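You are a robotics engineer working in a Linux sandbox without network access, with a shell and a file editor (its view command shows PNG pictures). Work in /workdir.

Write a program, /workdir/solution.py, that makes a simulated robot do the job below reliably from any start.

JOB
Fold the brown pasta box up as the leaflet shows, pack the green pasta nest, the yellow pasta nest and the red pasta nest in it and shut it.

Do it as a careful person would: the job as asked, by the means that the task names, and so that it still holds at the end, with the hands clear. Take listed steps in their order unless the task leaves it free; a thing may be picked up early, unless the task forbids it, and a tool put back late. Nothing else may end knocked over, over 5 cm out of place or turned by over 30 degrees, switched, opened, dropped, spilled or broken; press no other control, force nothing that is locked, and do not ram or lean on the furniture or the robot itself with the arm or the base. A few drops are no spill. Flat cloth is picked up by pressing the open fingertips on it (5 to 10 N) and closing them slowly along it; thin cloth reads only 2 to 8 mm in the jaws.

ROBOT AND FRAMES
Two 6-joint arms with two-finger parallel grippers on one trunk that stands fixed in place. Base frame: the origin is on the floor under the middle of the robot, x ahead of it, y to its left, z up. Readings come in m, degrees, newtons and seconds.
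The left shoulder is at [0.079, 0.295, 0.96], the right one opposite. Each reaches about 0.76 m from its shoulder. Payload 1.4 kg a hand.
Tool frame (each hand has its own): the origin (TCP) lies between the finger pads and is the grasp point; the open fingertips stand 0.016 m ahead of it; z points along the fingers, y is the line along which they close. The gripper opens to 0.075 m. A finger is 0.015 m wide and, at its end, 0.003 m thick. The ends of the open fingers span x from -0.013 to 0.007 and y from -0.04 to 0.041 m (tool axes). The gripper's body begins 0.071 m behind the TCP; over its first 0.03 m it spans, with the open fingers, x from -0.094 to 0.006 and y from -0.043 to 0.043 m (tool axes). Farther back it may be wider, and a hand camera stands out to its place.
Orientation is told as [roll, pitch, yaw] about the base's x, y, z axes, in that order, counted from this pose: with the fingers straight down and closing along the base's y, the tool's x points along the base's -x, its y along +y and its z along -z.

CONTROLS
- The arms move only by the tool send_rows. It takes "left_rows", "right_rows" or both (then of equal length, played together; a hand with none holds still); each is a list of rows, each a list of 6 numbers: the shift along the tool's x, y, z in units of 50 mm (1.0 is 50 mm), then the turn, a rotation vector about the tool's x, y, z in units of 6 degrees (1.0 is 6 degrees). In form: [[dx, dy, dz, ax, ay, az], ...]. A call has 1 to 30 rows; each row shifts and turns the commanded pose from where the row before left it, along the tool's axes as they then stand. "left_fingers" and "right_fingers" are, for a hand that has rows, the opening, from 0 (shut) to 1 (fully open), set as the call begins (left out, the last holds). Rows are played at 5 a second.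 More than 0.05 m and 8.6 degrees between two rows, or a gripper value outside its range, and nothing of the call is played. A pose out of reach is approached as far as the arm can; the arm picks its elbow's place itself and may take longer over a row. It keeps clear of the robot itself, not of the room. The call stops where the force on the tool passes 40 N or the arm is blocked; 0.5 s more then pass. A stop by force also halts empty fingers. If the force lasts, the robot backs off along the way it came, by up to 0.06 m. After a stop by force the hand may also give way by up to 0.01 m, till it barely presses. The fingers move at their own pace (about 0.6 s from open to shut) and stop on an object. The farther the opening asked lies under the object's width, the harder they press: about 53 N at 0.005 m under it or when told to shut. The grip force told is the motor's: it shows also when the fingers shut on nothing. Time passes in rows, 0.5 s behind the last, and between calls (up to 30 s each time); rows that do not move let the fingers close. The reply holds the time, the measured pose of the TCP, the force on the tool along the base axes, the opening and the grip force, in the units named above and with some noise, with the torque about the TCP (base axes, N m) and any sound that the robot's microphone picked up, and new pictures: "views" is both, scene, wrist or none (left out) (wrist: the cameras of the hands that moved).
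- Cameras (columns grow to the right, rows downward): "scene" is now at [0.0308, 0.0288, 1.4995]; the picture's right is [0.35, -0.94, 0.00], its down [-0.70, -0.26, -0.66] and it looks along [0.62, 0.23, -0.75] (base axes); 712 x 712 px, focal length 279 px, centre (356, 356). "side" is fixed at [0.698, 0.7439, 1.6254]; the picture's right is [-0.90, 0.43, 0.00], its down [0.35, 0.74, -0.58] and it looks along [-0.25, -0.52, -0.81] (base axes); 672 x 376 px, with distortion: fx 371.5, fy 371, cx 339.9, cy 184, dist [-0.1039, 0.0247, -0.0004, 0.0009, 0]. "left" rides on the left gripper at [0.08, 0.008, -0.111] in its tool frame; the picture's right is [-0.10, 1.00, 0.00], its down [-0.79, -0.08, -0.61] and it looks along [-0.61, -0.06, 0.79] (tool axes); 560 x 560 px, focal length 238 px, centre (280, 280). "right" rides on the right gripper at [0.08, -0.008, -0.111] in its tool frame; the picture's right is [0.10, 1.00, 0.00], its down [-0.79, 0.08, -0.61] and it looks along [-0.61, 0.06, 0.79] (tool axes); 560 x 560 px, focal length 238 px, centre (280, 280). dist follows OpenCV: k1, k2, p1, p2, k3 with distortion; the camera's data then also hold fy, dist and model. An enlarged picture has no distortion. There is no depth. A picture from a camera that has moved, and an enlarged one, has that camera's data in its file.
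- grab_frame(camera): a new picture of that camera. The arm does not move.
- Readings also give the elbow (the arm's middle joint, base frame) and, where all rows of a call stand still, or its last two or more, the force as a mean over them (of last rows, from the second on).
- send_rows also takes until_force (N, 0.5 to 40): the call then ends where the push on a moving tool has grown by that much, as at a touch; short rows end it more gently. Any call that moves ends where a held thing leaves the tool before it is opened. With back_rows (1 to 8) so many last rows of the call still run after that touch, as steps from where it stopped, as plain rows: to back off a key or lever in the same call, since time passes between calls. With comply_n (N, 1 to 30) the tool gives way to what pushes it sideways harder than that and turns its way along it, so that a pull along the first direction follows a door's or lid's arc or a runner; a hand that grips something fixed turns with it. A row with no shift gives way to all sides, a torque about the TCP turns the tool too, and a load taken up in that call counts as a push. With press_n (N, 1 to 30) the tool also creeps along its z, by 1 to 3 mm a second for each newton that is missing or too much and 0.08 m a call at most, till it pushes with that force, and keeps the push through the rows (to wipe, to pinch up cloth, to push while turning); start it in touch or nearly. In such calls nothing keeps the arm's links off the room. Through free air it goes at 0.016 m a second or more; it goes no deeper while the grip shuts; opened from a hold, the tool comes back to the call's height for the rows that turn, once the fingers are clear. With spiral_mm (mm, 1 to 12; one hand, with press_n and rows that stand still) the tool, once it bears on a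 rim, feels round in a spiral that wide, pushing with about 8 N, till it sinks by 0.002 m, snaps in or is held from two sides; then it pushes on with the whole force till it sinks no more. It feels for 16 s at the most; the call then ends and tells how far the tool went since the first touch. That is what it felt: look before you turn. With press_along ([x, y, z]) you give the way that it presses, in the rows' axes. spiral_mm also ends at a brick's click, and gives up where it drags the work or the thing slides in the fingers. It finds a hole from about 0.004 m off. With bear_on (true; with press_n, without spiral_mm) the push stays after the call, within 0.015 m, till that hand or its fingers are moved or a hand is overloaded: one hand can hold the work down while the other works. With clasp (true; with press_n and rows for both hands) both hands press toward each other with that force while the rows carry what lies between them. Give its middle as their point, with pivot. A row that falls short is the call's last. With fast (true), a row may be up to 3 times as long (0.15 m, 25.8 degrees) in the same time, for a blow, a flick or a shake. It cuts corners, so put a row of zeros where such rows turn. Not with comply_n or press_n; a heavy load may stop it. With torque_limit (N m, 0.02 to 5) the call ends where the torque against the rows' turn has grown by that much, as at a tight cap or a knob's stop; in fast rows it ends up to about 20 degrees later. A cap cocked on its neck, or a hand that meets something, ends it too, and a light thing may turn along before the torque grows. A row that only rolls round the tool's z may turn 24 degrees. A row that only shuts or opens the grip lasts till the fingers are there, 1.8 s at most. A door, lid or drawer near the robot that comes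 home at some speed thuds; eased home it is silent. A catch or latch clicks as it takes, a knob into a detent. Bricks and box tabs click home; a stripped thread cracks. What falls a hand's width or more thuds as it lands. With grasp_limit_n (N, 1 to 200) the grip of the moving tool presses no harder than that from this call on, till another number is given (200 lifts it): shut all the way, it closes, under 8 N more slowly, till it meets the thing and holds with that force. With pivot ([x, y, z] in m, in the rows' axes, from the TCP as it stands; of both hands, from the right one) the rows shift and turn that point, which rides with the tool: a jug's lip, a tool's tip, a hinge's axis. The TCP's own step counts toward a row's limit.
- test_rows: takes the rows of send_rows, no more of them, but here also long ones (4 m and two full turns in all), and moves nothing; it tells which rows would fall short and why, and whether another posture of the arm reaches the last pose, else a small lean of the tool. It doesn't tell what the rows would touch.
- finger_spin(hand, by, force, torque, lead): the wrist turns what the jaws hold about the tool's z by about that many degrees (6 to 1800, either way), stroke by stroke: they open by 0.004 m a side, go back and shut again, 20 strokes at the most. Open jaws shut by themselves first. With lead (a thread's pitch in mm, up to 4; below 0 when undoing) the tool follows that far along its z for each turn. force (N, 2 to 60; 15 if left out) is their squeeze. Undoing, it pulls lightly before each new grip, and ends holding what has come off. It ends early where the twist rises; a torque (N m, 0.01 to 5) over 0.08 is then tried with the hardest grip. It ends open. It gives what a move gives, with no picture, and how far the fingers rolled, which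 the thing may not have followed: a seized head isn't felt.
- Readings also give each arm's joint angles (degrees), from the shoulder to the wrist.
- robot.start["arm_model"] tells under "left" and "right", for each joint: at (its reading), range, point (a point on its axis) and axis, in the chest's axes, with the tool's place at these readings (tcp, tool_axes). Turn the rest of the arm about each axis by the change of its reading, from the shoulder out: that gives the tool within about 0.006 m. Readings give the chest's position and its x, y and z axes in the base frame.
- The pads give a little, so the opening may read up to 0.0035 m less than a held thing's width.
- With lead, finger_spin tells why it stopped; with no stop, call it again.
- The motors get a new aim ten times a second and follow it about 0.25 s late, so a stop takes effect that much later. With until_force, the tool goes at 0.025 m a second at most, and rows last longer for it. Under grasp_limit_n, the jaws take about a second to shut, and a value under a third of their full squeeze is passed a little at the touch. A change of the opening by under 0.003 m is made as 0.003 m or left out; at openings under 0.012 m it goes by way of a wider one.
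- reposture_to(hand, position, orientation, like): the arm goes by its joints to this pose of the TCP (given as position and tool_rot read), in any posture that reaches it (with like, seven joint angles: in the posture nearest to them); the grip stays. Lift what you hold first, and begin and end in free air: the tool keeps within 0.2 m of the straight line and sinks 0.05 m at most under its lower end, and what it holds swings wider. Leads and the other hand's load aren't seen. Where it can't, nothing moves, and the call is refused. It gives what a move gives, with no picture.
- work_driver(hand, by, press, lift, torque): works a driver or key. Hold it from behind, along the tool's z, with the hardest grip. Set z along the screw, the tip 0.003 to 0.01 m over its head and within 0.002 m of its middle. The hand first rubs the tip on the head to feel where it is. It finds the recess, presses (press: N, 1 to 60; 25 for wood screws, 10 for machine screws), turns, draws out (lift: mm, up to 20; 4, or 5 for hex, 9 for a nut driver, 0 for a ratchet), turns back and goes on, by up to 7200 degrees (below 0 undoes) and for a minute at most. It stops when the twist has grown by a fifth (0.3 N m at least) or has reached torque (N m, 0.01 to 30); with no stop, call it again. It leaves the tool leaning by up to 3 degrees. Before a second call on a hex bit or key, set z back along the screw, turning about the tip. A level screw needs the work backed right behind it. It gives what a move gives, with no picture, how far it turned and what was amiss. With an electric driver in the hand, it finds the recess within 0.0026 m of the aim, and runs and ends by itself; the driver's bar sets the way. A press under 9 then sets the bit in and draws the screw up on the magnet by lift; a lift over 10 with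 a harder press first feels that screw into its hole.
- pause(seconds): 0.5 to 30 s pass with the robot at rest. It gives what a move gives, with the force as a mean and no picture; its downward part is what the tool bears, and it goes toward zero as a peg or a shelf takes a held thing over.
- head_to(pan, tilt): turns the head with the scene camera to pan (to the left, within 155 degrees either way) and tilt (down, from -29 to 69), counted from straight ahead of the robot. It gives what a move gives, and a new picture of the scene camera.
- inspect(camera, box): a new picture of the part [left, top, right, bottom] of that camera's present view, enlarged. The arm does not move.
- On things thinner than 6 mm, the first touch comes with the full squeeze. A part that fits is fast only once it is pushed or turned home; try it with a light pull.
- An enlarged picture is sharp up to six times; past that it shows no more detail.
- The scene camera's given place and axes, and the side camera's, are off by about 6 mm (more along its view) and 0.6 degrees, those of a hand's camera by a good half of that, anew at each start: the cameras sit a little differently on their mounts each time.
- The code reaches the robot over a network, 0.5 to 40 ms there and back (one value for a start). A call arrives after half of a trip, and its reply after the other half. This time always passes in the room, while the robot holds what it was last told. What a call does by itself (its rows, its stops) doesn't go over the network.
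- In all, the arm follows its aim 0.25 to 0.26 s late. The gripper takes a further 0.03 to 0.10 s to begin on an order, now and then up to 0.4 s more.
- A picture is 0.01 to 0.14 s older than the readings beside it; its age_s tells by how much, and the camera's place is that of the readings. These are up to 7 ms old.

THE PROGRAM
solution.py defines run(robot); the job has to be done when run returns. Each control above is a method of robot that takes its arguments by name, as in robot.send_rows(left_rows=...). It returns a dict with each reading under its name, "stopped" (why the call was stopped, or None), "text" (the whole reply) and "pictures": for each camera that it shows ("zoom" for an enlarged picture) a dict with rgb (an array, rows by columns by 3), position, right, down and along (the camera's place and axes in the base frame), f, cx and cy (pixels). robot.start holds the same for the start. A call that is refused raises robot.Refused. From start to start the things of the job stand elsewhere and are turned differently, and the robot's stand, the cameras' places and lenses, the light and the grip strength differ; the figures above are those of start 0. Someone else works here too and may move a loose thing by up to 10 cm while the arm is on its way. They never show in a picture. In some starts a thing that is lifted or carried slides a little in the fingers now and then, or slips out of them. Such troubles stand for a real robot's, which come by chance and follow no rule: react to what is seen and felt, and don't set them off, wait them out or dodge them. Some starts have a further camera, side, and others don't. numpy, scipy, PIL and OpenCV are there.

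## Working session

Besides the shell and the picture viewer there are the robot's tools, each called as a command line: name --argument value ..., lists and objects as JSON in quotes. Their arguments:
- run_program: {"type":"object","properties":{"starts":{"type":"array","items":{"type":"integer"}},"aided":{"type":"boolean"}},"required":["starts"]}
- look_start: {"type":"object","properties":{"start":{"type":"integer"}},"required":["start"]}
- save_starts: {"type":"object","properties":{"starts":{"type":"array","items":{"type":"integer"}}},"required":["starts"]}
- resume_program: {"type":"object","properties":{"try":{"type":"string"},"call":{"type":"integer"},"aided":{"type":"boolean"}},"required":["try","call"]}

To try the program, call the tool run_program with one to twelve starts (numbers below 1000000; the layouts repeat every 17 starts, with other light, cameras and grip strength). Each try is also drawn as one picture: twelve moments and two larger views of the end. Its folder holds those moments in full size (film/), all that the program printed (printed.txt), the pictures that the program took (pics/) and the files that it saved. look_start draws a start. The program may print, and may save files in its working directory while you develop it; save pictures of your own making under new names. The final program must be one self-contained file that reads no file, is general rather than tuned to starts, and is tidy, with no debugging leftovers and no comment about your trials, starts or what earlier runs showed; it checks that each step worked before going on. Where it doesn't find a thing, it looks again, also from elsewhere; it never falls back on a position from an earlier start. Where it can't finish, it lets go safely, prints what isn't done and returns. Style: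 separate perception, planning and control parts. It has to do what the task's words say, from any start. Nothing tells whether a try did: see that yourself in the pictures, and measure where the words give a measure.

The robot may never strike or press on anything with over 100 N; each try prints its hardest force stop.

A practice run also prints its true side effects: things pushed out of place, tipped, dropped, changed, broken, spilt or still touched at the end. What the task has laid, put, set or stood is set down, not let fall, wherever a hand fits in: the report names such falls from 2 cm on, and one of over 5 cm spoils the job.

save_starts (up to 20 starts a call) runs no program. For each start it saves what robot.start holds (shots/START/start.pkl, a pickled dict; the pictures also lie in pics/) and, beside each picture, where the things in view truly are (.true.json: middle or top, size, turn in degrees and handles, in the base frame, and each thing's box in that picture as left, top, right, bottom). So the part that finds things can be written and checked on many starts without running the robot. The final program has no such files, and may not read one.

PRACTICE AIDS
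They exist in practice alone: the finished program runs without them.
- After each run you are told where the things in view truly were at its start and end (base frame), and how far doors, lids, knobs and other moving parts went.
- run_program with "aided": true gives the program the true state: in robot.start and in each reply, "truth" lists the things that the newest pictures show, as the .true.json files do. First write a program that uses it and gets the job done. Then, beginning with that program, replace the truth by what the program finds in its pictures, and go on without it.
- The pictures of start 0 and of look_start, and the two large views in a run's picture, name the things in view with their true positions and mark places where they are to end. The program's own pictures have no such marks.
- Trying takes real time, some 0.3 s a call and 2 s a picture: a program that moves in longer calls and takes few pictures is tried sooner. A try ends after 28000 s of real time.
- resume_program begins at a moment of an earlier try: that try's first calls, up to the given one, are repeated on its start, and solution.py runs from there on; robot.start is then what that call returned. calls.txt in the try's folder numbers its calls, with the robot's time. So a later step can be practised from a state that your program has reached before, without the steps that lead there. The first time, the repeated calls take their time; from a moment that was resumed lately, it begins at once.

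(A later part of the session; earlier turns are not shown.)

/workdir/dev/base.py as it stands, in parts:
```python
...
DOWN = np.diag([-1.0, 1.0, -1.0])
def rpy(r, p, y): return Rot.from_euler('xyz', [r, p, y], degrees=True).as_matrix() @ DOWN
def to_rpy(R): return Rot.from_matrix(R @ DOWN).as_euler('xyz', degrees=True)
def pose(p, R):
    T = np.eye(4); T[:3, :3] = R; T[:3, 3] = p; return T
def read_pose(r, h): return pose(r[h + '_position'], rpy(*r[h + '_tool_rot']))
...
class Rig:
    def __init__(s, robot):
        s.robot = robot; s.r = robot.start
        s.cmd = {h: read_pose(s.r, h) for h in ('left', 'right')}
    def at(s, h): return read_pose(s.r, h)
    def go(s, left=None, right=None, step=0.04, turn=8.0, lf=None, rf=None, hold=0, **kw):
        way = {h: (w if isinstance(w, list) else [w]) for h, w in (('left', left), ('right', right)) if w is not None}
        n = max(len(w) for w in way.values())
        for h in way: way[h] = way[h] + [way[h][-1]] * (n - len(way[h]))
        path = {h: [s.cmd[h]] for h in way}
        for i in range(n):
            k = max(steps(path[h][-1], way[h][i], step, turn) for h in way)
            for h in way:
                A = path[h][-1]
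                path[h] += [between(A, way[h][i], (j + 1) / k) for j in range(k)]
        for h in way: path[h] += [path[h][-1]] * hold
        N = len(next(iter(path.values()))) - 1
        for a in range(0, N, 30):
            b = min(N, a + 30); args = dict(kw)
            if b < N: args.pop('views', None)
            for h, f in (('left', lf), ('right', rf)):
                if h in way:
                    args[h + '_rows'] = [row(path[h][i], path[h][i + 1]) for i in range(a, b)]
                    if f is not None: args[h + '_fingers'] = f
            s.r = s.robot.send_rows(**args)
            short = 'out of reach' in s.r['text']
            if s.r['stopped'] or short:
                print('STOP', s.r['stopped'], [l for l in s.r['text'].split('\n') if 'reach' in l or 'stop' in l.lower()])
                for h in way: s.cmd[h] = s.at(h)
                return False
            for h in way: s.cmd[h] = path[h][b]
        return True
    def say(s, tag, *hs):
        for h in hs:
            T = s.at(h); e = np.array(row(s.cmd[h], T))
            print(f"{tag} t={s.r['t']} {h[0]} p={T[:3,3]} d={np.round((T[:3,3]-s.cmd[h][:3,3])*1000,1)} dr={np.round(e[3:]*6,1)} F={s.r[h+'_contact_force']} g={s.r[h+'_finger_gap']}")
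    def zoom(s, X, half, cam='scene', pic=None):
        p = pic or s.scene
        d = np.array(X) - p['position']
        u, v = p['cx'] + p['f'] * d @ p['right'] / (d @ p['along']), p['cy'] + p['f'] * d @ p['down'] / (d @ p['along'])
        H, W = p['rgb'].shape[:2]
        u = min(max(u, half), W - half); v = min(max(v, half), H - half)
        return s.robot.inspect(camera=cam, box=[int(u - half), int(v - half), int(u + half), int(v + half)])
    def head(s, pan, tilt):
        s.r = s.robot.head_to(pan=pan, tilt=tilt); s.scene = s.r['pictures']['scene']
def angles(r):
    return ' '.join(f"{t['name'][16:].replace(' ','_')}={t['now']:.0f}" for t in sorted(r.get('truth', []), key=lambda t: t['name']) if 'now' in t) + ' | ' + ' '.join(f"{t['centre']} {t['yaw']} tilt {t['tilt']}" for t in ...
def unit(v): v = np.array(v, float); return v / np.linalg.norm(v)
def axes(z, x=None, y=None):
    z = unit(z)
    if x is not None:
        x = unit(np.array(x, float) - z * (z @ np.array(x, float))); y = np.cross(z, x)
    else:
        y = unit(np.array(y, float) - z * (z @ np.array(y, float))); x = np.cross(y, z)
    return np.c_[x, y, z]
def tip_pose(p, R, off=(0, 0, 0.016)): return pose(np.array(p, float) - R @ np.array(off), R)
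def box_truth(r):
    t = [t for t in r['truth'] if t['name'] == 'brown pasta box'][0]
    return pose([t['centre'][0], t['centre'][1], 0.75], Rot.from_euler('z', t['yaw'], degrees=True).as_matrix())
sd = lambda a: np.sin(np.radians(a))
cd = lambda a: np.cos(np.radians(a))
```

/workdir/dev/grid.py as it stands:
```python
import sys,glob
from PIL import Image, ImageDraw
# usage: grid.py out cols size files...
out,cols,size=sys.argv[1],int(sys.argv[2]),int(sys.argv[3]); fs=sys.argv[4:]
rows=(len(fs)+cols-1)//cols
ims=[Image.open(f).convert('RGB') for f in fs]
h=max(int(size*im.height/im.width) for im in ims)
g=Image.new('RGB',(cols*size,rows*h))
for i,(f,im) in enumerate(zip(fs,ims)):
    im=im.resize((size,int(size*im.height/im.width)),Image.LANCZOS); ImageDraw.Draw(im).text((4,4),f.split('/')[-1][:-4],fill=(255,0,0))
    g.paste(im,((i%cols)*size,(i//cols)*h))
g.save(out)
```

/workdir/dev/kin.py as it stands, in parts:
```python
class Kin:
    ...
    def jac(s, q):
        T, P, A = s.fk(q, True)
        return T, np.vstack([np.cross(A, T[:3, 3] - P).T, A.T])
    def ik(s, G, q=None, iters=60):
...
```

View /tmp/a.png

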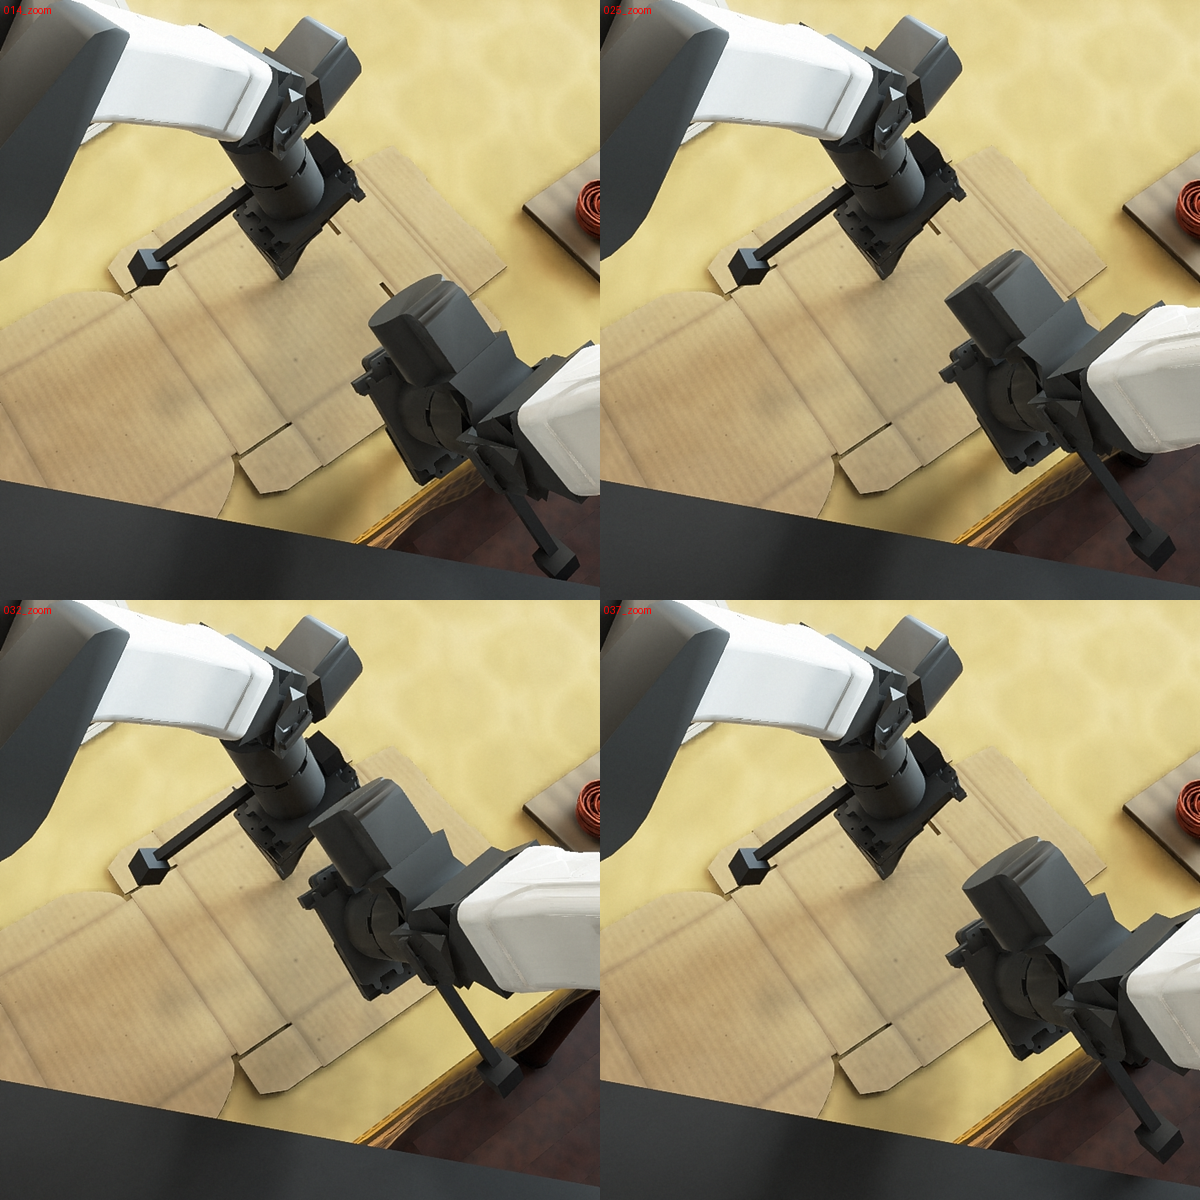

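```bash
cd /workdir; python3 - <<'EOF'
s=open('dev/base.py').read()
s=s.replace("def rpy(","_log=open('log.txt','w')\ndef log(*a): print(*a,file=_log,flush=True)\ndef rpy(",1)
s=s.replace("print('STOP', s.r['stopped'], [l for l in s.r['text'].split('\\n') if 'reach' in l or 'stop' in l.lower()])","log('STOP', (s.r['stopped'] or '')[:110], [l for l in s.r['text'].split('\\n') if 'reach' in l])")
s=s.replace("""            print(f"{tag} t={s.r['t']} {h[0]} p={T[:3,3]} d={np.round((T[:3,3]-s.cmd[h][:3,3])*1000,1)} dr={np.round(e[3:]*6,1)} F={s.r[h+'_contact_force']} g={s.r[h+'_finger_gap']}")""",
"""            Bi = np.linalg.inv(s.B); f = lambda v, k=1: ','.join(f'{x:.{k}f}' for x in v)
            tip = (Bi @ T @ [0, 0, 0.016, 1])[:3]; c = (Bi @ s.cmd[h] @ [0, 0, 0.016, 1])[:3]
            log(f"{tag} {h[0]} tip={f(tip*1000)} d={f((tip-c)*1000)} F={f(Bi[:3,:3]@s.r[h+'_contact_force'],0)} {angles(s.r)}")""")
s=s.replace("s.robot = robot; s.r = robot.start","s.robot = robot; s.r = robot.start; s.B = np.eye(4)")
i=s.index("def angles"); j=s.index("def unit")
s=s[:i]+'''SHORT = {'left side': 'L', 'right side': 'R', 'left front ear': 'lf', 'right front ear': 'rf', 'left back ear': 'lb', 'right back ear': 'rb', 'front wall': 'F', 'wall top': 'T', 'inner wall': 'I', 'back wall': 'B', 'lid': 'D', 'lid flap': 'P', 'left lid wing': 'lw', 'right lid wing': 'rw'}
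def angles(r):
    tr = {t['name'][16:]: t for t in r.get('truth', [])}
    a = ' '.join(f"{k}={tr[n]['now']:.0f}" for n, k in SHORT.items() if n in tr and abs(tr[n]['now']) > 0.5)
    return a + ''.join(f" |{t['centre'][0]*1000:.0f},{t['centre'][1]*1000:.0f},{t['centre'][2]*1000:.0f},{t['yaw']:.0f}" + (f" tilt {t['tilt']}" if t['tilt'] else '') for t in r.get('truth', []) if t['name'] == 'brown pasta box')
'''+s[j:]
open('dev/base.py','w').write(s)
EOF
cat > dev/e1.py <<'EOF'
def run(robot):
    g=Rig(robot); B=g.B=box_truth(robot.start); Bi=np.linalg.inv(B)
    g.head(10,58)
    RL=axes([-0.15,-0.2,-1],x=[0,1,0])
    RR=axes([sd(20),0,-cd(20)],x=[-1,0,0])
    L=lambda x,y,z: B@tip_pose([x,y,z],RL); R=lambda x,y,z: B@tip_pose([x,y,z],RR)
    tip=lambda h:(Bi@g.at(h)@[0,0,0.016,1])[:3]
    g.go(left=L(0.03,0,0.1),right=R(-0.165,0,0.1),lf=0,rf=0)
    g.go(left=L(0.03,0,0.012),right=R(-0.165,0,0.012),step=0.02); g.say('above','left','right')
    g.go(left=L(0.03,0,-0.007),step=0.005); g.say('hold','left')
    g.go(right=R(-0.165,0,-0.005),step=0.002,until_force=5); g.say('touch','right'); log(g.r['text'])
    z0=tip('right')[2]
    for dz in (0,0.0005,0.001,0.0015,0.002,0.001):
        g.go(right=R(-0.165,0,z0+dz),hold=2); g.say(f'dz{dz}','right')
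    for x in (-0.16,-0.155,-0.15,-0.146,-0.142,-0.138):
        g.go(right=R(x,0,z0+0.0005),hold=2,step=0.005); g.say(f'x{x}','right')
    for a in (5,10,15,20,30,45,60,75,90,105,120):
        r=0.046 if a<50 else 0.04
        g.go(right=R(-0.091-r*cd(a)-0.004*sd(a),0,z0+r*sd(a)),hold=2,step=0.005); g.say(f'a{a}','right')
        if a in (20,90): g.zoom(B[:3,3],110)
    g.go(right=R(-0.15,0,0.04),hold=2,step=0.01); g.say('back','right')
    log(angles(robot.pause(seconds=10)))
EOF
cat dev/base.py dev/e1.py > solution.py; cat > last.sh <<'EOF'
#!/bin/bash
ls -d /workdir/runs/* | sort -V | tail -1
EOF
chmod +x last.sh
```

```text
(no output)
```

run_program --starts '[9]' --aided true

```text
start 9: the program ran to its end; ended at 50 s after 32 calls; force stops 0; side effects: pasta box is still touched; picture: runs/006_start9/film.png
truly, at the start (base frame, m): brown pasta box middle [0.392, 0.069, 0.751], turned 45.0 degrees; green pasta nest middle [0.655, -0.325, 0.771], turned 47.0 degrees; brown pasta box inside top [0.391, 0.07, 0.753], turned 45.0 degrees; yellow pasta nest middle [0.589, -0.264, 0.771], turned 97.0 degrees; red pasta nest middle [0.523, -0.202, 0.771], turned 147.0 degrees; brown pasta box left back ear middle [0.24, 0.058, 0.751], turned to 0.0 degrees (shut 90.0, open 0.0); brown pasta box left side middle [0.31, -0.013, 0.751], turned to 0.0 degrees (shut 90.0, open 0.0); brown pasta box back wall middle [0.321, 0.14, 0.751], turned to -0.0 degrees (shut 90.0, open 0.0); brown pasta box left lid wing middle [0.177, 0.135, 0.751], turned to 0.0 degrees (shut 90.0, open 0.0); brown pasta box lid middle [0.253, 0.208, 0.751], turned to 0.0 degrees (shut 90.0, open 0.0); brown pasta box left front ear middle [0.383, -0.085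, 0.751], turned to -0.0 degrees (shut 90.0, open 0.0); brown pasta box front wall middle [0.464, -0.002, 0.751], turned to -0.0 degrees (shut 90.0, open 0.0); pasta board middle [0.589, -0.264, 0.754], turned 47.0 degrees; brown pasta box right back ear middle [0.403, 0.221, 0.751], turned to 0.0 degrees (shut 90.0, open 0.0); brown pasta box wall top middle [0.483, -0.022, 0.751], turned to -0.0 degrees (shut 90.0, open 0.0); brown pasta box lid flap middle [0.189, 0.272, 0.751], turned to 0.0 degrees (shut 90.0, open 0.0)
truly, at the end (base frame, m): brown pasta box middle [0.392, 0.069, 0.751], turned 45.0 degrees; green pasta nest middle [0.655, -0.325, 0.771], turned 47.0 degrees; brown pasta box inside top [0.391, 0.07, 0.753], turned 45.0 degrees; yellow pasta nest middle [0.589, -0.264, 0.771], turned 97.0 degrees; red pasta nest middle [0.523, -0.202, 0.771], turned 147.0 degrees; brown pasta box left side middle [0.31, -0.013, 0.751], turned to 0.0 degrees (shut 90.0, open 0.0); brown pasta box right side middle [0.474, 0.151, 0.751], turned to 0.0 degrees (shut 90.0, open 0.0); brown pasta box back wall middle [0.321, 0.14, 0.751], turned to 0.0 degrees (shut 90.0, open 0.0); brown pasta box front wall middle [0.464, -0.003, 0.751], turned to -0.0 degrees (shut 90.0, open 0.0); brown pasta box left front ear middle [0.383, -0.085, 0.752], turned to 0.0 degrees (shut 90.0, open 0.0); brown pasta box left back ear middle [0.24, 0.058, 0.752], turned to 0.0 degrees (shut 90.0, open 0.0); brown pasta box wall top middle [0.483, -0.022, 0.751], turned to 0.0 degrees (shut 90.0, open 0.0); brown pasta box right back ear middle [0.403, 0.221, 0.751], turned to 0.0 degrees (shut 90.0, open 0.0); brown pasta box right front ear middle [0.546, 0.078, 0.751], turned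 to -0.0 degrees (shut 90.0, open 0.0); brown pasta box inner wall middle [0.502, -0.041, 0.751], turned to 0.0 degrees (shut 90.0, open 0.0); brown pasta box lid middle [0.253, 0.208, 0.751], turned to -0.0 degrees (shut 90.0, open 0.0)
truly, parts that move: brown pasta box left back ear turns from 90 (shut) to 0 (open) degrees: 0 at the start, 0 to 0 on the way, 0 at the end; brown pasta box left side turns from 90 (shut) to 0 (open) degrees: 0 at the start, 0 to 0 on the way, 0 at the end; brown pasta box back wall turns from 90 (shut) to 0 (open) degrees: -0 at the start, -0 to -0 on the way, 0 at the end; brown pasta box left lid wing turns from 90 (shut) to 0 (open) degrees: 0 at the start, 0 to 0 on the way, 0 at the end; brown pasta box lid turns from 90 (shut) to 0 (open) degrees: 0 at the start, 0 to 0 on the way, -0 at the end; brown pasta box left front ear turns from 90 (shut) to 0 (open) degrees: -0 at the start, -0 to -0 on the way, 0 at the end; brown pasta box front wall turns from 90 (shut) to 0 (open) degrees: -0 at the start, -0 to -0 on the way, -0 at the end; brown pasta box right back ear turns from 90 (shut) to 0 (open) degrees: 0 at the start, 0 to 0 on the way, 0 at the end
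```

```bash
cd /workdir; d=$(./last.sh); grep -v '^left_\|^right_\|^chest\|^head' $d/log.txt | cut -c1-260
```

```text
above l tip=29.9,1.4,12.6 d=-0.1,1.4,0.6 F=1,-0,3  |392,69,751,45
above r tip=-165.1,1.6,13.4 d=-0.1,1.6,1.4 F=-2,1,2  |392,69,751,45
hold l tip=29.9,0.8,-0.1 d=-0.1,0.8,6.9 F=-1,5,16  |392,69,751,45
STOP stopped in row 8 (right hand): the force on the tool changed by as much as was asked; the commanded pose now l []
touch r tip=-165.6,1.5,2.8 d=0.0,0.0,0.0 F=2,1,2  |392,69,751,45
t: 8.1
right joints allow a turn about the tool's z of: [0.0, -80.0]
stopped in row 8 (right hand): the force on the tool changed by as much as was asked; the commanded pose now lies on the row's line, as far along as the tool got
dz0 r tip=-165.3,0.6,2.9 d=-0.3,0.6,0.1 F=0,1,3  |392,69,751,45
dz0.0005 r tip=-165.3,0.6,2.9 d=-0.3,0.6,-0.4 F=-0,1,2  |392,69,751,45
dz0.001 r tip=-165.3,0.6,3.0 d=-0.3,0.6,-0.9 F=1,2,2  |392,69,751,45
dz0.0015 r tip=-165.2,0.4,3.3 d=-0.2,0.4,-1.1 F=3,1,-1  |392,69,751,45
dz0.002 r tip=-165.2,0.1,3.3 d=-0.2,0.1,-1.6 F=3,1,-1  |392,69,751,45
dz0.001 r tip=-165.2,0.1,3.3 d=-0.2,0.1,-0.6 F=2,0,-2  |392,69,751,45
x-0.16 r tip=-158.5,-0.3,3.9 d=1.5,-0.3,0.6 F=-2,0,1  |392,69,751,45
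x-0.155 r tip=-152.9,-0.4,3.8 d=2.1,-0.4,0.5 F=-4,-1,0  |392,69,751,45
x-0.15 r tip=-148.9,-0.3,3.6 d=1.1,-0.3,0.3 F=-2,0,1  |392,69,751,45
x-0.146 r tip=-144.2,-0.8,4.0 d=1.8,-0.8,0.7 F=-2,1,1  |392,69,751,45
x-0.142 r tip=-140.0,-0.9,3.5 d=2.0,-0.9,0.2 F=-4,-0,2  |392,69,751,45
x-0.138 r tip=-139.7,-1.0,3.5 d=-1.7,-1.0,0.2 F=-4,0,2  |392,69,751,45
a5 r tip=-136.3,-0.7,5.9 d=0.8,-0.7,-1.0 F=1,0,-3  |392,69,751,45
a10 r tip=-135.8,-1.2,9.2 d=1.2,-1.2,-1.7 F=-1,1,-2  |392,69,751,45
a15 r tip=-134.0,-0.8,14.2 d=2.5,-0.8,-0.6 F=2,-0,-3  |392,69,751,45
a20 r tip=-134.1,-1.4,16.7 d=1.5,-1.4,-1.9 F=0,0,-3  |392,69,751,45
a30 r tip=-130.9,-0.1,24.4 d=1.9,-0.1,-1.5 F=1,-0,-2  |392,69,751,45
a45 r tip=-125.2,-0.4,33.5 d=1.1,-0.4,-1.9 F=-0,1,-3  |392,69,751,45
a60 r tip=-112.1,0.2,38.2 d=2.4,0.2,0.7 F=-3,-0,1  |392,69,751,45
a75 r tip=-102.9,-1.0,42.2 d=2.3,-1.0,0.7 F=-4,1,0  |392,69,751,45
a90 r tip=-92.3,-1.4,43.5 d=2.7,-1.4,0.7 F=-4,-1,-0  |392,69,751,45
a105 r tip=-82.7,-1.1,41.8 d=1.8,-1.1,0.3 F=-4,0,1  |392,69,751,45
a120 r tip=-73.0,-0.9,38.6 d=1.4,-0.9,1.1 F=-4,-0,-0  |392,69,751,45
back r tip=-151.2,-1.2,38.4 d=-1.2,-1.2,-1.6 F=4,-0,-1  |392,69,751,45
 |392,69,751,45
```

```bash
cd /workdir; cat > dev/e1.py <<'EOF'
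def run(robot):
    g=Rig(robot); B=g.B=box_truth(robot.start); Bi=np.linalg.inv(B)
    g.head(10,58); data=[]
    def say(tag,*h):
        g.say(tag,*h); data.append((dict(g.cmd),{k:v for k,v in g.r.items() if k not in('pictures','truth')}))
    RL=axes([0,-sd(35),-cd(35)],x=[0,1,0])
    RR=axes([sd(25),0,-cd(25)],x=[-1,0,0])
    L=lambda x,y,z: B@tip_pose([x,y,z],RL,(0.006,0,0.016)); R=lambda x,y,z: B@tip_pose([x,y,z],RR,(0.006,0,0.016))
    tip=lambda h:(Bi@g.at(h)@[0.006,0,0.016,1])[:3]
    g.go(left=L(0.16,0,0.1),right=R(-0.03,0,0.1),lf=0,rf=0)
    g.go(left=L(0.16,0,0.012),right=R(-0.03,0,0.012),step=0.02); say('above','left','right')
    g.go(right=R(-0.03,0,-0.001),step=0.005); say('hold','right')
    g.go(left=L(0.16,0,-0.003),step=0.005); say('touch','left')
    for x in (0.15,0.14,0.13,0.12):
        g.go(left=L(x,0,-0.003),step=0.005); say(f'x{x}','left')
    for a in (5,10,15,20,30,45,60,75,90,105,120,135):
        r=0.030 if a<50 else 0.036
        g.go(left=L(0.091+r*cd(a),0,0.045*sd(a)),step=0.005); say(f'a{a}','left')
        if a in (20,90): g.zoom(B[:3,3],110)
    g.go(left=L(0.15,0,0.04),hold=2,step=0.01); say('back','left')
    log(angles(robot.pause(seconds=10)))
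    pickle.dump(data,open('data.pkl','wb'))
EOF
cat dev/base.py dev/e1.py > solution.py
```

```text
(no output)
```

run_program --starts '[9]' --aided true

```text
start 9: the program ran to its end; ended at 35 s after 25 calls; force stops 0; side effects: pasta box is still touched; picture: runs/007_start9/film.png
truly, at the start (base frame, m): brown pasta box middle [0.392, 0.069, 0.751], turned 45.0 degrees; green pasta nest middle [0.655, -0.325, 0.771], turned 47.0 degrees; brown pasta box inside top [0.391, 0.07, 0.753], turned 45.0 degrees; yellow pasta nest middle [0.589, -0.264, 0.771], turned 97.0 degrees; red pasta nest middle [0.523, -0.202, 0.771], turned 147.0 degrees; brown pasta box left back ear middle [0.24, 0.058, 0.751], turned to 0.0 degrees (shut 90.0, open 0.0); brown pasta box left side middle [0.31, -0.013, 0.751], turned to 0.0 degrees (shut 90.0, open 0.0); brown pasta box back wall middle [0.321, 0.14, 0.751], turned to -0.0 degrees (shut 90.0, open 0.0); brown pasta box left lid wing middle [0.177, 0.135, 0.751], turned to 0.0 degrees (shut 90.0, open 0.0); brown pasta box lid middle [0.253, 0.208, 0.751], turned to 0.0 degrees (shut 90.0, open 0.0); brown pasta box left front ear middle [0.383, -0.085, 0.751], turned to -0.0 degrees (shut 90.0, open 0.0); brown pasta box front wall middle [0.464, -0.002, 0.751], turned to -0.0 degrees (shut 90.0, open 0.0); pasta board middle [0.589, -0.264, 0.754], turned 47.0 degrees; brown pasta box right back ear middle [0.403, 0.221, 0.751], turned to 0.0 degrees (shut 90.0, open 0.0); brown pasta box wall top middle [0.483, -0.022, 0.751], turned to -0.0 degrees (shut 90.0, open 0.0); brown pasta box lid flap middle [0.189, 0.272, 0.751], turned to 0.0 degrees (shut 90.0, open 0.0)
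truly, at the end (base frame, m): brown pasta box middle [0.393, 0.069, 0.751], turned 45.0 degrees; green pasta nest middle [0.655, -0.325, 0.771], turned 47.0 degrees; brown pasta box inside top [0.391, 0.07, 0.753], turned 45.0 degrees; yellow pasta nest middle [0.589, -0.264, 0.771], turned 97.0 degrees; red pasta nest middle [0.523, -0.202, 0.771], turned 147.0 degrees; brown pasta box right side middle [0.474, 0.151, 0.751], turned to 0.0 degrees (shut 90.0, open 0.0); brown pasta box left side middle [0.311, -0.013, 0.751], turned to 0.0 degrees (shut 90.0, open 0.0); brown pasta box back wall middle [0.321, 0.14, 0.751], turned to 0.0 degrees (shut 90.0, open 0.0); brown pasta box front wall middle [0.464, -0.002, 0.751], turned to -0.0 degrees (shut 90.0, open 0.0); brown pasta box right back ear middle [0.403, 0.221, 0.752], turned to 0.0 degrees (shut 90.0, open 0.0); brown pasta box right front ear middle [0.547, 0.078, 0.752], turned to 0.0 degrees (shut 90.0, open 0.0); brown pasta box left back ear middle [0.24, 0.058, 0.751], turned to 0.0 degrees (shut 90.0, open 0.0); brown pasta box wall top middle [0.483, -0.022, 0.752], turned to -0.0 degrees (shut 90.0, open 0.0); brown pasta box left front ear middle [0.383, -0.085, 0.752], turned to -0.0 degrees (shut 90.0, open 0.0); brown pasta box inner wall middle [0.502, -0.041, 0.752], turned to -0.0 degrees (shut 90.0, open 0.0); brown pasta box lid middle [0.254, 0.208, 0.751], turned to -0.0 degrees (shut 90.0, open 0.0)
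truly, parts that move: brown pasta box left back ear turns from 90 (shut) to 0 (open) degrees: 0 at the start, 0 to 0 on the way, 0 at the end; brown pasta box left side turns from 90 (shut) to 0 (open) degrees: 0 at the start, 0 to 0 on the way, 0 at the end; brown pasta box back wall turns from 90 (shut) to 0 (open) degrees: -0 at the start, -0 to -0 on the way, 0 at the end; brown pasta box left lid wing turns from 90 (shut) to 0 (open) degrees: 0 at the start, 0 to 0 on the way, 0 at the end; brown pasta box lid turns from 90 (shut) to 0 (open) degrees: 0 at the start, 0 to 0 on the way, -0 at the end; brown pasta box left front ear turns from 90 (shut) to 0 (open) degrees: -0 at the start, -0 to -0 on the way, -0 at the end; brown pasta box front wall turns from 90 (shut) to 0 (open) degrees: -0 at the start, -0 to -0 on the way, -0 at the end; brown pasta box right back ear turns from 90 (shut) to 0 (open) degrees: 0 at the start, 0 to 0 on the way, 0 at the end
```

```bash
cd /workdir; d=$(./last.sh); cat $d/log.txt | cut -c1-260; cat > /tmp/t.py <<'EOF'
import sys
exec(open('dev/base.py').read()); exec(open('dev/kin.py').read())
s=pickle.load(open('shots/9/start.pkl','rb'))
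K={h:Kin(s,h) for h in ('left','right')}
D=pickle.load(open(sys.argv[1]+'/data.pkl','rb'))
for cmd,r in D:
  for h in ['left']:
    k=K[h]; qm=np.radians(np.array(r[h+'_joint angles'])[[0,1,3,4,5,6]])
    q,_=k.ik(read_pose(r,h),qm); qc,_=k.ik(cmd[h],q); T,J=k.jac(q)
    tau=J.T@np.r_[r[h+'_contact_force'],r[h+'_torque']]
    print(np.degrees(q-qc).round(2),tau.round(2))
EOF
python3 /tmp/t.py $d
```

```text
above l tip=160.5,-2.9,16.4 d=0.5,2.1,0.9 F=1,-0,4  |392,69,751,45
above r tip=-23.9,1.8,16.6 d=0.6,1.8,2.1 F=-2,1,2  |392,69,751,45
hold r tip=-24.3,0.7,6.3 d=0.3,0.7,4.8 F=-2,0,8  |392,69,751,45
touch l tip=159.6,-2.7,1.1 d=-0.4,2.2,0.6 F=1,-0,2  |392,69,751,45
x0.15 l tip=149.4,-2.2,-1.4 d=-0.6,2.7,-1.8 F=3,-2,-1  |392,69,751,45
x0.14 l tip=139.9,-3.8,-1.3 d=-0.1,1.2,-1.8 F=3,-4,-4  |392,69,751,45
x0.13 l tip=130.0,-3.5,-1.7 d=0.0,1.4,-2.2 F=3,-3,-1  |392,69,751,45
x0.12 l tip=120.3,-3.3,-1.8 d=0.3,1.6,-2.3 F=3,-3,-2  |392,69,751,45
a5 l tip=120.5,-4.3,5.2 d=-0.4,0.6,-2.2 F=0,0,-3  |392,69,751,45
a10 l tip=119.9,-4.7,9.4 d=-0.7,0.2,-1.8 F=1,-0,-2  |392,69,751,45
a15 l tip=119.7,-5.4,13.4 d=-0.3,-0.4,-1.6 F=1,-2,-2  |392,69,751,45
a20 l tip=118.7,-4.8,16.0 d=-0.5,0.1,-2.8 F=1,-0,-3  |392,69,751,45
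a30 l tip=116.7,-5.2,24.5 d=-0.3,-0.3,-1.4 F=2,-3,-3  |392,69,751,45
a45 l tip=111.8,-5.1,33.3 d=-0.4,-0.2,-1.9 F=1,-1,-3  |392,69,751,45
a60 l tip=108.4,-5.7,40.2 d=-0.6,-0.8,-2.2 F=-0,-1,-3  |392,69,751,45
a75 l tip=100.7,-6.5,46.5 d=0.4,-1.6,-0.4 F=3,-5,-2  |392,69,751,45
a90 l tip=90.6,-4.0,46.6 d=-0.4,0.9,-1.9 F=3,-3,-3  |392,69,751,45
a105 l tip=81.3,-3.3,44.8 d=-0.3,1.6,-2.1 F=3,-4,-2  |392,69,751,45
a120 l tip=72.4,-3.4,41.0 d=-0.6,1.5,-1.4 F=2,-3,-2  |392,69,751,45
a135 l tip=65.2,-4.3,36.0 d=-0.4,0.6,0.7 F=1,-1,2  |392,69,751,45
back l tip=150.3,-5.5,43.6 d=0.3,-0.6,0.2 F=-2,1,0  |392,69,751,45
 |393,69,751,45
[-0.15 -0.38  0.36  0.07  0.11 -0.06] [-0.42 -1.62 -1.22 -0.4   0.1  -0.  ]
[-0.11 -0.24  0.37  0.03  0.14  0.03] [ 0.09 -0.24  0.28  0.28 -0.05  0.03]
[-0.07 -0.37  0.4   0.14  0.11 -0.03] [-0.25 -0.72 -0.54 -0.17  0.04  0.01]
[-0.21  0.08  0.2   0.27 -0.32 -0.51] [-0.46 -0.17 -1.01 -0.6   0.22 -0.14]
[-0.12  0.24 -0.04  0.15 -0.21 -0.45] [-0.44  0.6  -0.96 -0.72  0.31 -0.19]
[-0.17  0.26  0.13 -0.12 -0.29 -0.47] [-0.62 -0.52 -1.68 -0.98  0.26 -0.17]
[-0.24  0.28  0.12 -0.09 -0.38 -0.61] [-0.43  0.05 -1.18 -0.75  0.22 -0.17]
[-0.05  0.24  0.3  -0.54 -0.24 -0.45] [-0.17  1.15  0.78  0.22  0.16 -0.07]
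[-0.01  0.18  0.36 -0.64 -0.26 -0.39] [-0.41  0.73  0.19 -0.06  0.19 -0.1 ]
[-0.03  0.23  0.26 -0.68 -0.31 -0.38] [-0.04  0.34 -0.45 -0.41  0.06 -0.09]
[-0.05  0.37  0.31 -0.75 -0.32 -0.35] [-0.36  0.98  0.45  0.07  0.2  -0.09]
[-0.03  0.15  0.32 -0.69 -0.26 -0.29] [ 0.04  0.57 -0.72 -0.63  0.08 -0.12]
[-0.08  0.29  0.18 -0.49 -0.42 -0.38] [-0.26  0.81  0.18 -0.1   0.15 -0.12]
[ 0.03  0.35  0.15 -0.61 -0.28 -0.28] [ 0.2   1.06  0.56  0.09 -0.04 -0.01]
[-0.03  0.23 -0.11 -0.34 -0.25 -0.29] [-0.31 -0.12 -1.6  -1.09  0.15 -0.21]
[-0.11  0.26 -0.01  0.11 -0.33 -0.42] [-0.55  0.55 -0.61 -0.56  0.26 -0.16]
[-0.17  0.24  0.02  0.21 -0.37 -0.41] [-0.41  0.26 -1.07 -0.77  0.21 -0.13]
[-0.09  0.12  0.03  0.29 -0.3  -0.42] [-0.41  0.32 -0.85 -0.61  0.2  -0.12]
[-0.1  -0.17  0.03  0.27 -0.36 -0.44] [-0.1  -0.71 -0.81 -0.33 -0.02 -0.03]
[ 0.06 -0.09  0.23 -0.5   0.21  0.33] [ 0.52  0.18  0.69  0.43 -0.18  0.13]
```

```bash
cd /workdir
cat > dev/e1.py <<'EOF'
def run(robot):
    g=Rig(robot); B=g.B=box_truth(robot.start); Bi=np.linalg.inv(B)
    g.head(10,58); data=[]
    def say(tag,*h):
        g.say(tag,*h); data.append((dict(g.cmd),{k:v for k,v in g.r.items() if k not in('pictures','truth')}))
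    RL=axes([0,-sd(35),-cd(35)],x=[0,1,0])
    RR=axes([sd(25),0,-cd(25)],x=[-1,0,0])
    L=lambda x,y,z: B@tip_pose([x,y,z],RL,(0.006,0,0.016)); R=lambda x,y,z: B@tip_pose([x,y,z],RR,(0.006,0,0.016))
    tip=lambda h:(Bi@g.at(h)@[0.006,0,0.016,1])[:3]
    g.go(left=L(0.165,0,0.1),right=R(-0.03,0,0.1),lf=0,rf=0)
    g.go(left=L(0.165,0,0.012),right=R(-0.03,0,0.012),step=0.02); say('above','left','right')
    g.go(right=R(-0.03,0,-0.002),step=0.005); say('hold','right')
    z=0
    while True:
        g.go(left=L(0.165,0,z),step=0.005); say(f'touch{z:.3f}','left')
        if tip('left')[2]-z>0.005: break
        z-=0.003
    z0=tip('left')[2]
    robot.inspect(camera='left',box=[180,160,380,360])
    g.go(left=L(0.165,0,z0+0.002))
    for x in (0.155,0.145,0.135,0.125):
        g.go(left=L(x,0,z0-0.001),step=0.005); say(f'x{x}','left')
    robot.inspect(camera='left',box=[180,160,380,360])
    for a in (5,10,15,20,30,45,60,75,90,105,120,135):
        r=0.030 if a<50 else 0.036
        g.go(left=L(0.091+r*cd(a),0,z0+0.045*sd(a)),step=0.005); say(f'a{a}','left')
        if a in (20,90): robot.inspect(camera='left',box=[180,160,380,360])
    g.go(left=L(0.15,0,0.04),hold=2,step=0.01); say('back','left')
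    log(angles(robot.pause(seconds=10)))
    pickle.dump(data,open('data.pkl','wb'))
EOF
cat dev/base.py dev/e1.py > solution.py
```

```text
(no output)
```

run_program --starts '[9]' --aided true

```text
start 9: the program ran to its end; ended at 40 s after 33 calls; force stops 0; side effects: pasta box is still touched; picture: runs/008_start9/film.png
truly, at the start (base frame, m): brown pasta box middle [0.392, 0.069, 0.751], turned 45.0 degrees; green pasta nest middle [0.655, -0.325, 0.771], turned 47.0 degrees; brown pasta box inside top [0.391, 0.07, 0.753], turned 45.0 degrees; yellow pasta nest middle [0.589, -0.264, 0.771], turned 97.0 degrees; red pasta nest middle [0.523, -0.202, 0.771], turned 147.0 degrees; brown pasta box left back ear middle [0.24, 0.058, 0.751], turned to 0.0 degrees (shut 90.0, open 0.0); brown pasta box left side middle [0.31, -0.013, 0.751], turned to 0.0 degrees (shut 90.0, open 0.0); brown pasta box back wall middle [0.321, 0.14, 0.751], turned to -0.0 degrees (shut 90.0, open 0.0); brown pasta box left lid wing middle [0.177, 0.135, 0.751], turned to 0.0 degrees (shut 90.0, open 0.0); brown pasta box lid middle [0.253, 0.208, 0.751], turned to 0.0 degrees (shut 90.0, open 0.0); brown pasta box left front ear middle [0.383, -0.085, 0.751], turned to -0.0 degrees (shut 90.0, open 0.0); brown pasta box front wall middle [0.464, -0.002, 0.751], turned to -0.0 degrees (shut 90.0, open 0.0); pasta board middle [0.589, -0.264, 0.754], turned 47.0 degrees; brown pasta box right back ear middle [0.403, 0.221, 0.751], turned to 0.0 degrees (shut 90.0, open 0.0); brown pasta box wall top middle [0.483, -0.022, 0.751], turned to -0.0 degrees (shut 90.0, open 0.0); brown pasta box lid flap middle [0.189, 0.272, 0.751], turned to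 0.0 degrees (shut 90.0, open 0.0)
truly, at the end (base frame, m): brown pasta box middle [0.393, 0.069, 0.751], turned 45.0 degrees; green pasta nest middle [0.655, -0.325, 0.771], turned 47.0 degrees; brown pasta box inside top [0.391, 0.07, 0.753], turned 45.0 degrees; yellow pasta nest middle [0.589, -0.264, 0.771], turned 97.0 degrees; red pasta nest middle [0.523, -0.202, 0.771], turned 147.0 degrees; brown pasta box right side middle [0.475, 0.151, 0.752], turned to 0.0 degrees (shut 90.0, open 0.0); brown pasta box left side middle [0.311, -0.013, 0.751], turned to 0.0 degrees (shut 90.0, open 0.0); brown pasta box back wall middle [0.322, 0.14, 0.751], turned to 0.0 degrees (shut 90.0, open 0.0); brown pasta box front wall middle [0.464, -0.002, 0.751], turned to -0.0 degrees (shut 90.0, open 0.0); brown pasta box right back ear middle [0.404, 0.222, 0.752], turned to 0.0 degrees (shut 90.0, open 0.0); brown pasta box right front ear middle [0.547, 0.078, 0.752], turned to 0.0 degrees (shut 90.0, open 0.0); brown pasta box left back ear middle [0.24, 0.059, 0.751], turned to 0.0 degrees (shut 90.0, open 0.0); brown pasta box left front ear middle [0.383, -0.085, 0.752], turned to -0.0 degrees (shut 90.0, open 0.0); brown pasta box wall top middle [0.483, -0.022, 0.752], turned to -0.0 degrees (shut 90.0, open 0.0); brown pasta box inner wall middle [0.502, -0.041, 0.752], turned to -0.0 degrees (shut 90.0, open 0.0); brown pasta box lid middle [0.254, 0.208, 0.751], turned to -0.0 degrees (shut 90.0, open 0.0)
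truly, parts that move: brown pasta box left back ear turns from 90 (shut) to 0 (open) degrees: 0 at the start, 0 to 0 on the way, 0 at the end; brown pasta box left side turns from 90 (shut) to 0 (open) degrees: 0 at the start, 0 to 0 on the way, 0 at the end; brown pasta box back wall turns from 90 (shut) to 0 (open) degrees: -0 at the start, -0 to -0 on the way, 0 at the end; brown pasta box left lid wing turns from 90 (shut) to 0 (open) degrees: 0 at the start, 0 to 0 on the way, 0 at the end; brown pasta box lid turns from 90 (shut) to 0 (open) degrees: 0 at the start, 0 to 0 on the way, -0 at the end; brown pasta box left front ear turns from 90 (shut) to 0 (open) degrees: -0 at the start, -0 to -0 on the way, -0 at the end; brown pasta box front wall turns from 90 (shut) to 0 (open) degrees: -0 at the start, -0 to -0 on the way, -0 at the end; brown pasta box right back ear turns from 90 (shut) to 0 (open) degrees: 0 at the start, 0 to 0 on the way, 0 at the end
```

```bash
cd /workdir; d=$(./last.sh); cat $d/log.txt | cut -c1-260;  python3 dev/grid.py /tmp/a.png 4 450 $d/pics/*zoom.png
```

```text
above l tip=165.1,-3.3,16.2 d=0.1,1.6,0.8 F=1,-0,3  |392,69,751,45
above r tip=-23.7,1.5,16.9 d=0.8,1.5,2.4 F=1,1,2  |392,69,751,45
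hold r tip=-24.8,0.8,6.1 d=-0.2,0.8,5.5 F=-2,1,12  |392,69,751,45
touch0.000 l tip=165.0,-3.0,4.1 d=-0.0,1.9,0.6 F=-0,1,3  |392,69,751,45
touch-0.003 l tip=165.1,-3.1,1.1 d=0.1,1.8,0.7 F=-2,2,4  |392,69,751,45
touch-0.006 l tip=165.3,-3.0,-2.5 d=0.3,1.9,0.1 F=-2,2,1  |392,69,751,45
touch-0.009 l tip=165.2,-3.3,-5.0 d=0.2,1.6,0.6 F=0,1,5  |392,69,751,45
touch-0.012 l tip=164.7,-3.5,-5.8 d=-0.3,1.5,2.8 F=-2,4,9  |392,69,751,45
touch-0.015 l tip=164.6,-3.5,-6.2 d=-0.4,1.4,5.3 F=-5,11,16  |392,69,751,45
x0.155 l tip=163.6,-4.1,-5.4 d=8.6,0.8,1.8 F=4,3,6  |392,69,751,45
x0.145 l tip=156.4,-5.4,-5.1 d=11.4,-0.5,2.2 F=4,-2,0  |392,69,751,45
x0.135 l tip=148.8,-6.8,-5.4 d=13.8,-1.9,1.8 F=5,-0,1  |392,69,751,45
x0.125 l tip=143.2,-7.2,-5.3 d=18.2,-2.3,1.9 F=8,-1,-0  |392,69,751,45
a5 l tip=142.4,-7.6,-1.2 d=21.5,-2.7,1.1 F=8,-1,-3 R=5 |392,69,751,45
a10 l tip=142.2,-7.3,3.0 d=21.6,-2.3,1.4 F=8,-4,-5 R=10 |392,69,751,45
a15 l tip=125.3,-5.6,4.4 d=5.3,-0.7,-1.0 F=2,-3,-2  |392,69,751,45
a20 l tip=121.6,-4.6,7.8 d=2.5,0.4,-1.4 F=2,-1,-1  |392,69,751,45
a30 l tip=119.5,-4.7,15.4 d=2.5,0.2,-0.9 F=3,-2,-2  |392,69,751,45
a45 l tip=113.6,-5.7,25.2 d=1.4,-0.8,-0.4 F=3,-3,-3  |392,69,751,45
a60 l tip=110.0,-5.8,31.8 d=1.0,-0.8,-0.9 F=2,-4,-3  |392,69,751,45
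a75 l tip=101.6,-6.0,37.3 d=1.3,-1.1,0.1 F=2,-3,-3  |392,69,751,45
a90 l tip=90.0,-4.1,37.1 d=-1.0,0.8,-1.6 F=3,-2,-1  |392,69,751,45
a105 l tip=80.7,-3.5,34.9 d=-1.0,1.4,-2.3 F=3,-3,-2  |392,69,751,45
a120 l tip=72.8,-4.7,32.2 d=-0.2,0.2,-0.6 F=2,-3,-1  |392,69,751,45
a135 l tip=71.2,-6.3,27.9 d=5.7,-1.4,2.3 F=4,3,6  |392,69,751,45
back l tip=150.6,-5.5,43.6 d=0.6,-0.5,0.2 F=-3,3,1  |393,69,751,45
 |393,69,751,45
```

View /tmp/a.png

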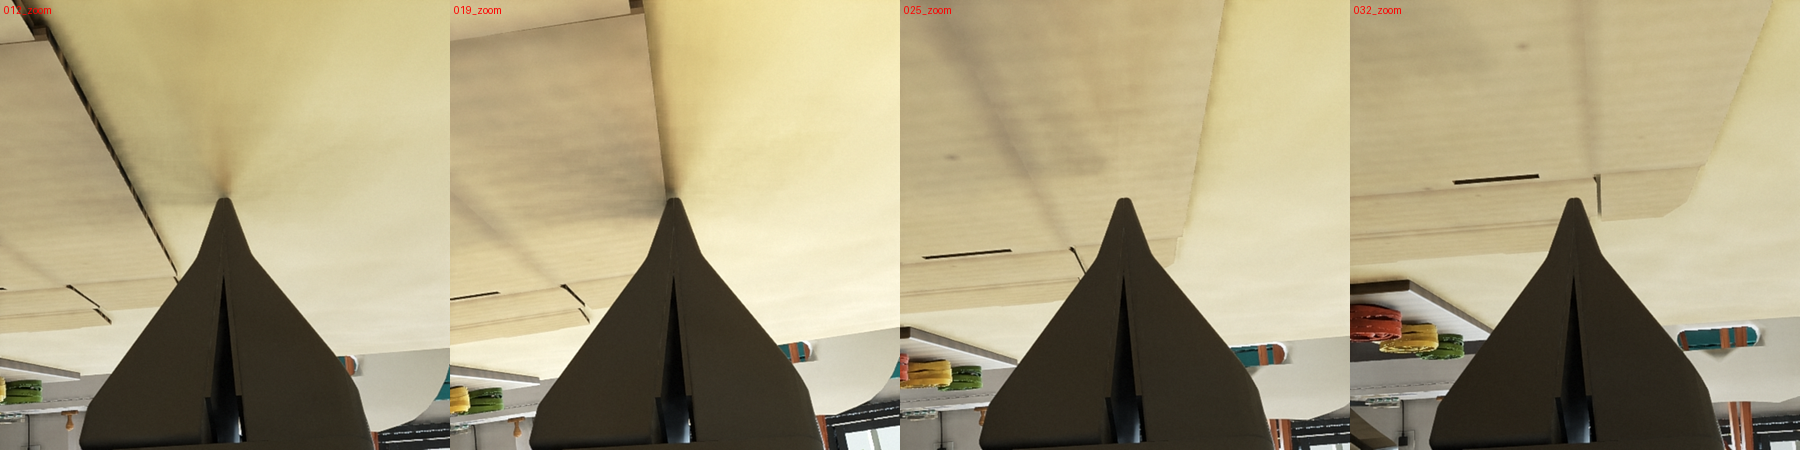

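```bash
cd /workdir; cat > dev/e1.py <<'EOF'
def run(robot):
    g=Rig(robot); B=g.B=box_truth(robot.start); Bi=np.linalg.inv(B)
    g.head(10,58); data=[]
    def say(tag,*h):
        g.say(tag,*h); data.append((dict(g.cmd),{k:v for k,v in g.r.items() if k not in('pictures','truth')}))
    RL=Rot.from_euler('y',20,degrees=True).as_matrix()@axes([0,-sd(20),-cd(20)],x=[0,1,0])
    RR=axes([sd(30),0,-cd(30)],x=[-1,0,0])
    off=(0.006,0.0375,0.016)
    log(RL)
    L=lambda x,y,z: B@tip_pose([x,y,z],RL,off); R=lambda x,y,z: B@tip_pose([x,y,z],RR,(0.006,0,0.016))
    tip=lambda h:(Bi@g.at(h)@[*off,1])[:3]
    g.go(left=L(0.155,0,0.1),right=R(-0.04,0,0.1),lf=1,rf=0)
    g.go(left=L(0.155,0,0.012),right=R(-0.04,0,0.012),step=0.02); say('above','left','right')
    g.go(right=R(-0.04,0,-0.002),step=0.005); say('hold','right')
    z=0
    while True:
        g.go(left=L(0.155,0,z),step=0.005); say(f'touch{z:.3f}','left')
        if tip('left')[2]-z>0.004: break
        z-=0.003
    z0=tip('left')[2]
    box=[200,160,440,400]
    robot.inspect(camera='left',box=box)
    g.go(left=L(0.155,0,z0+0.002))
    for x in (0.145,0.135,0.125):
        g.go(left=L(x,0,z0-0.0005),step=0.005); say(f'x{x}','left')
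    robot.inspect(camera='left',box=box)
    for a in (5,10,15,20,30,45,60,75,90,105,120,135):
        r=0.030 if a<50 else 0.036
        g.go(left=L(0.091+r*cd(a)-0.01*sd(a),0,z0+(0.045 if a<50 else 0.04)*sd(a)),step=0.005); say(f'a{a}','left')
        if a in (20,90): robot.inspect(camera='left',box=box)
    g.go(left=L(0.12,0,0.04),hold=2,step=0.01); say('back','left')
    log(angles(robot.pause(seconds=10)))
    pickle.dump(data,open('data.pkl','wb'))
EOF
cat dev/base.py dev/e1.py > solution.py
```

```text
(no output)
```

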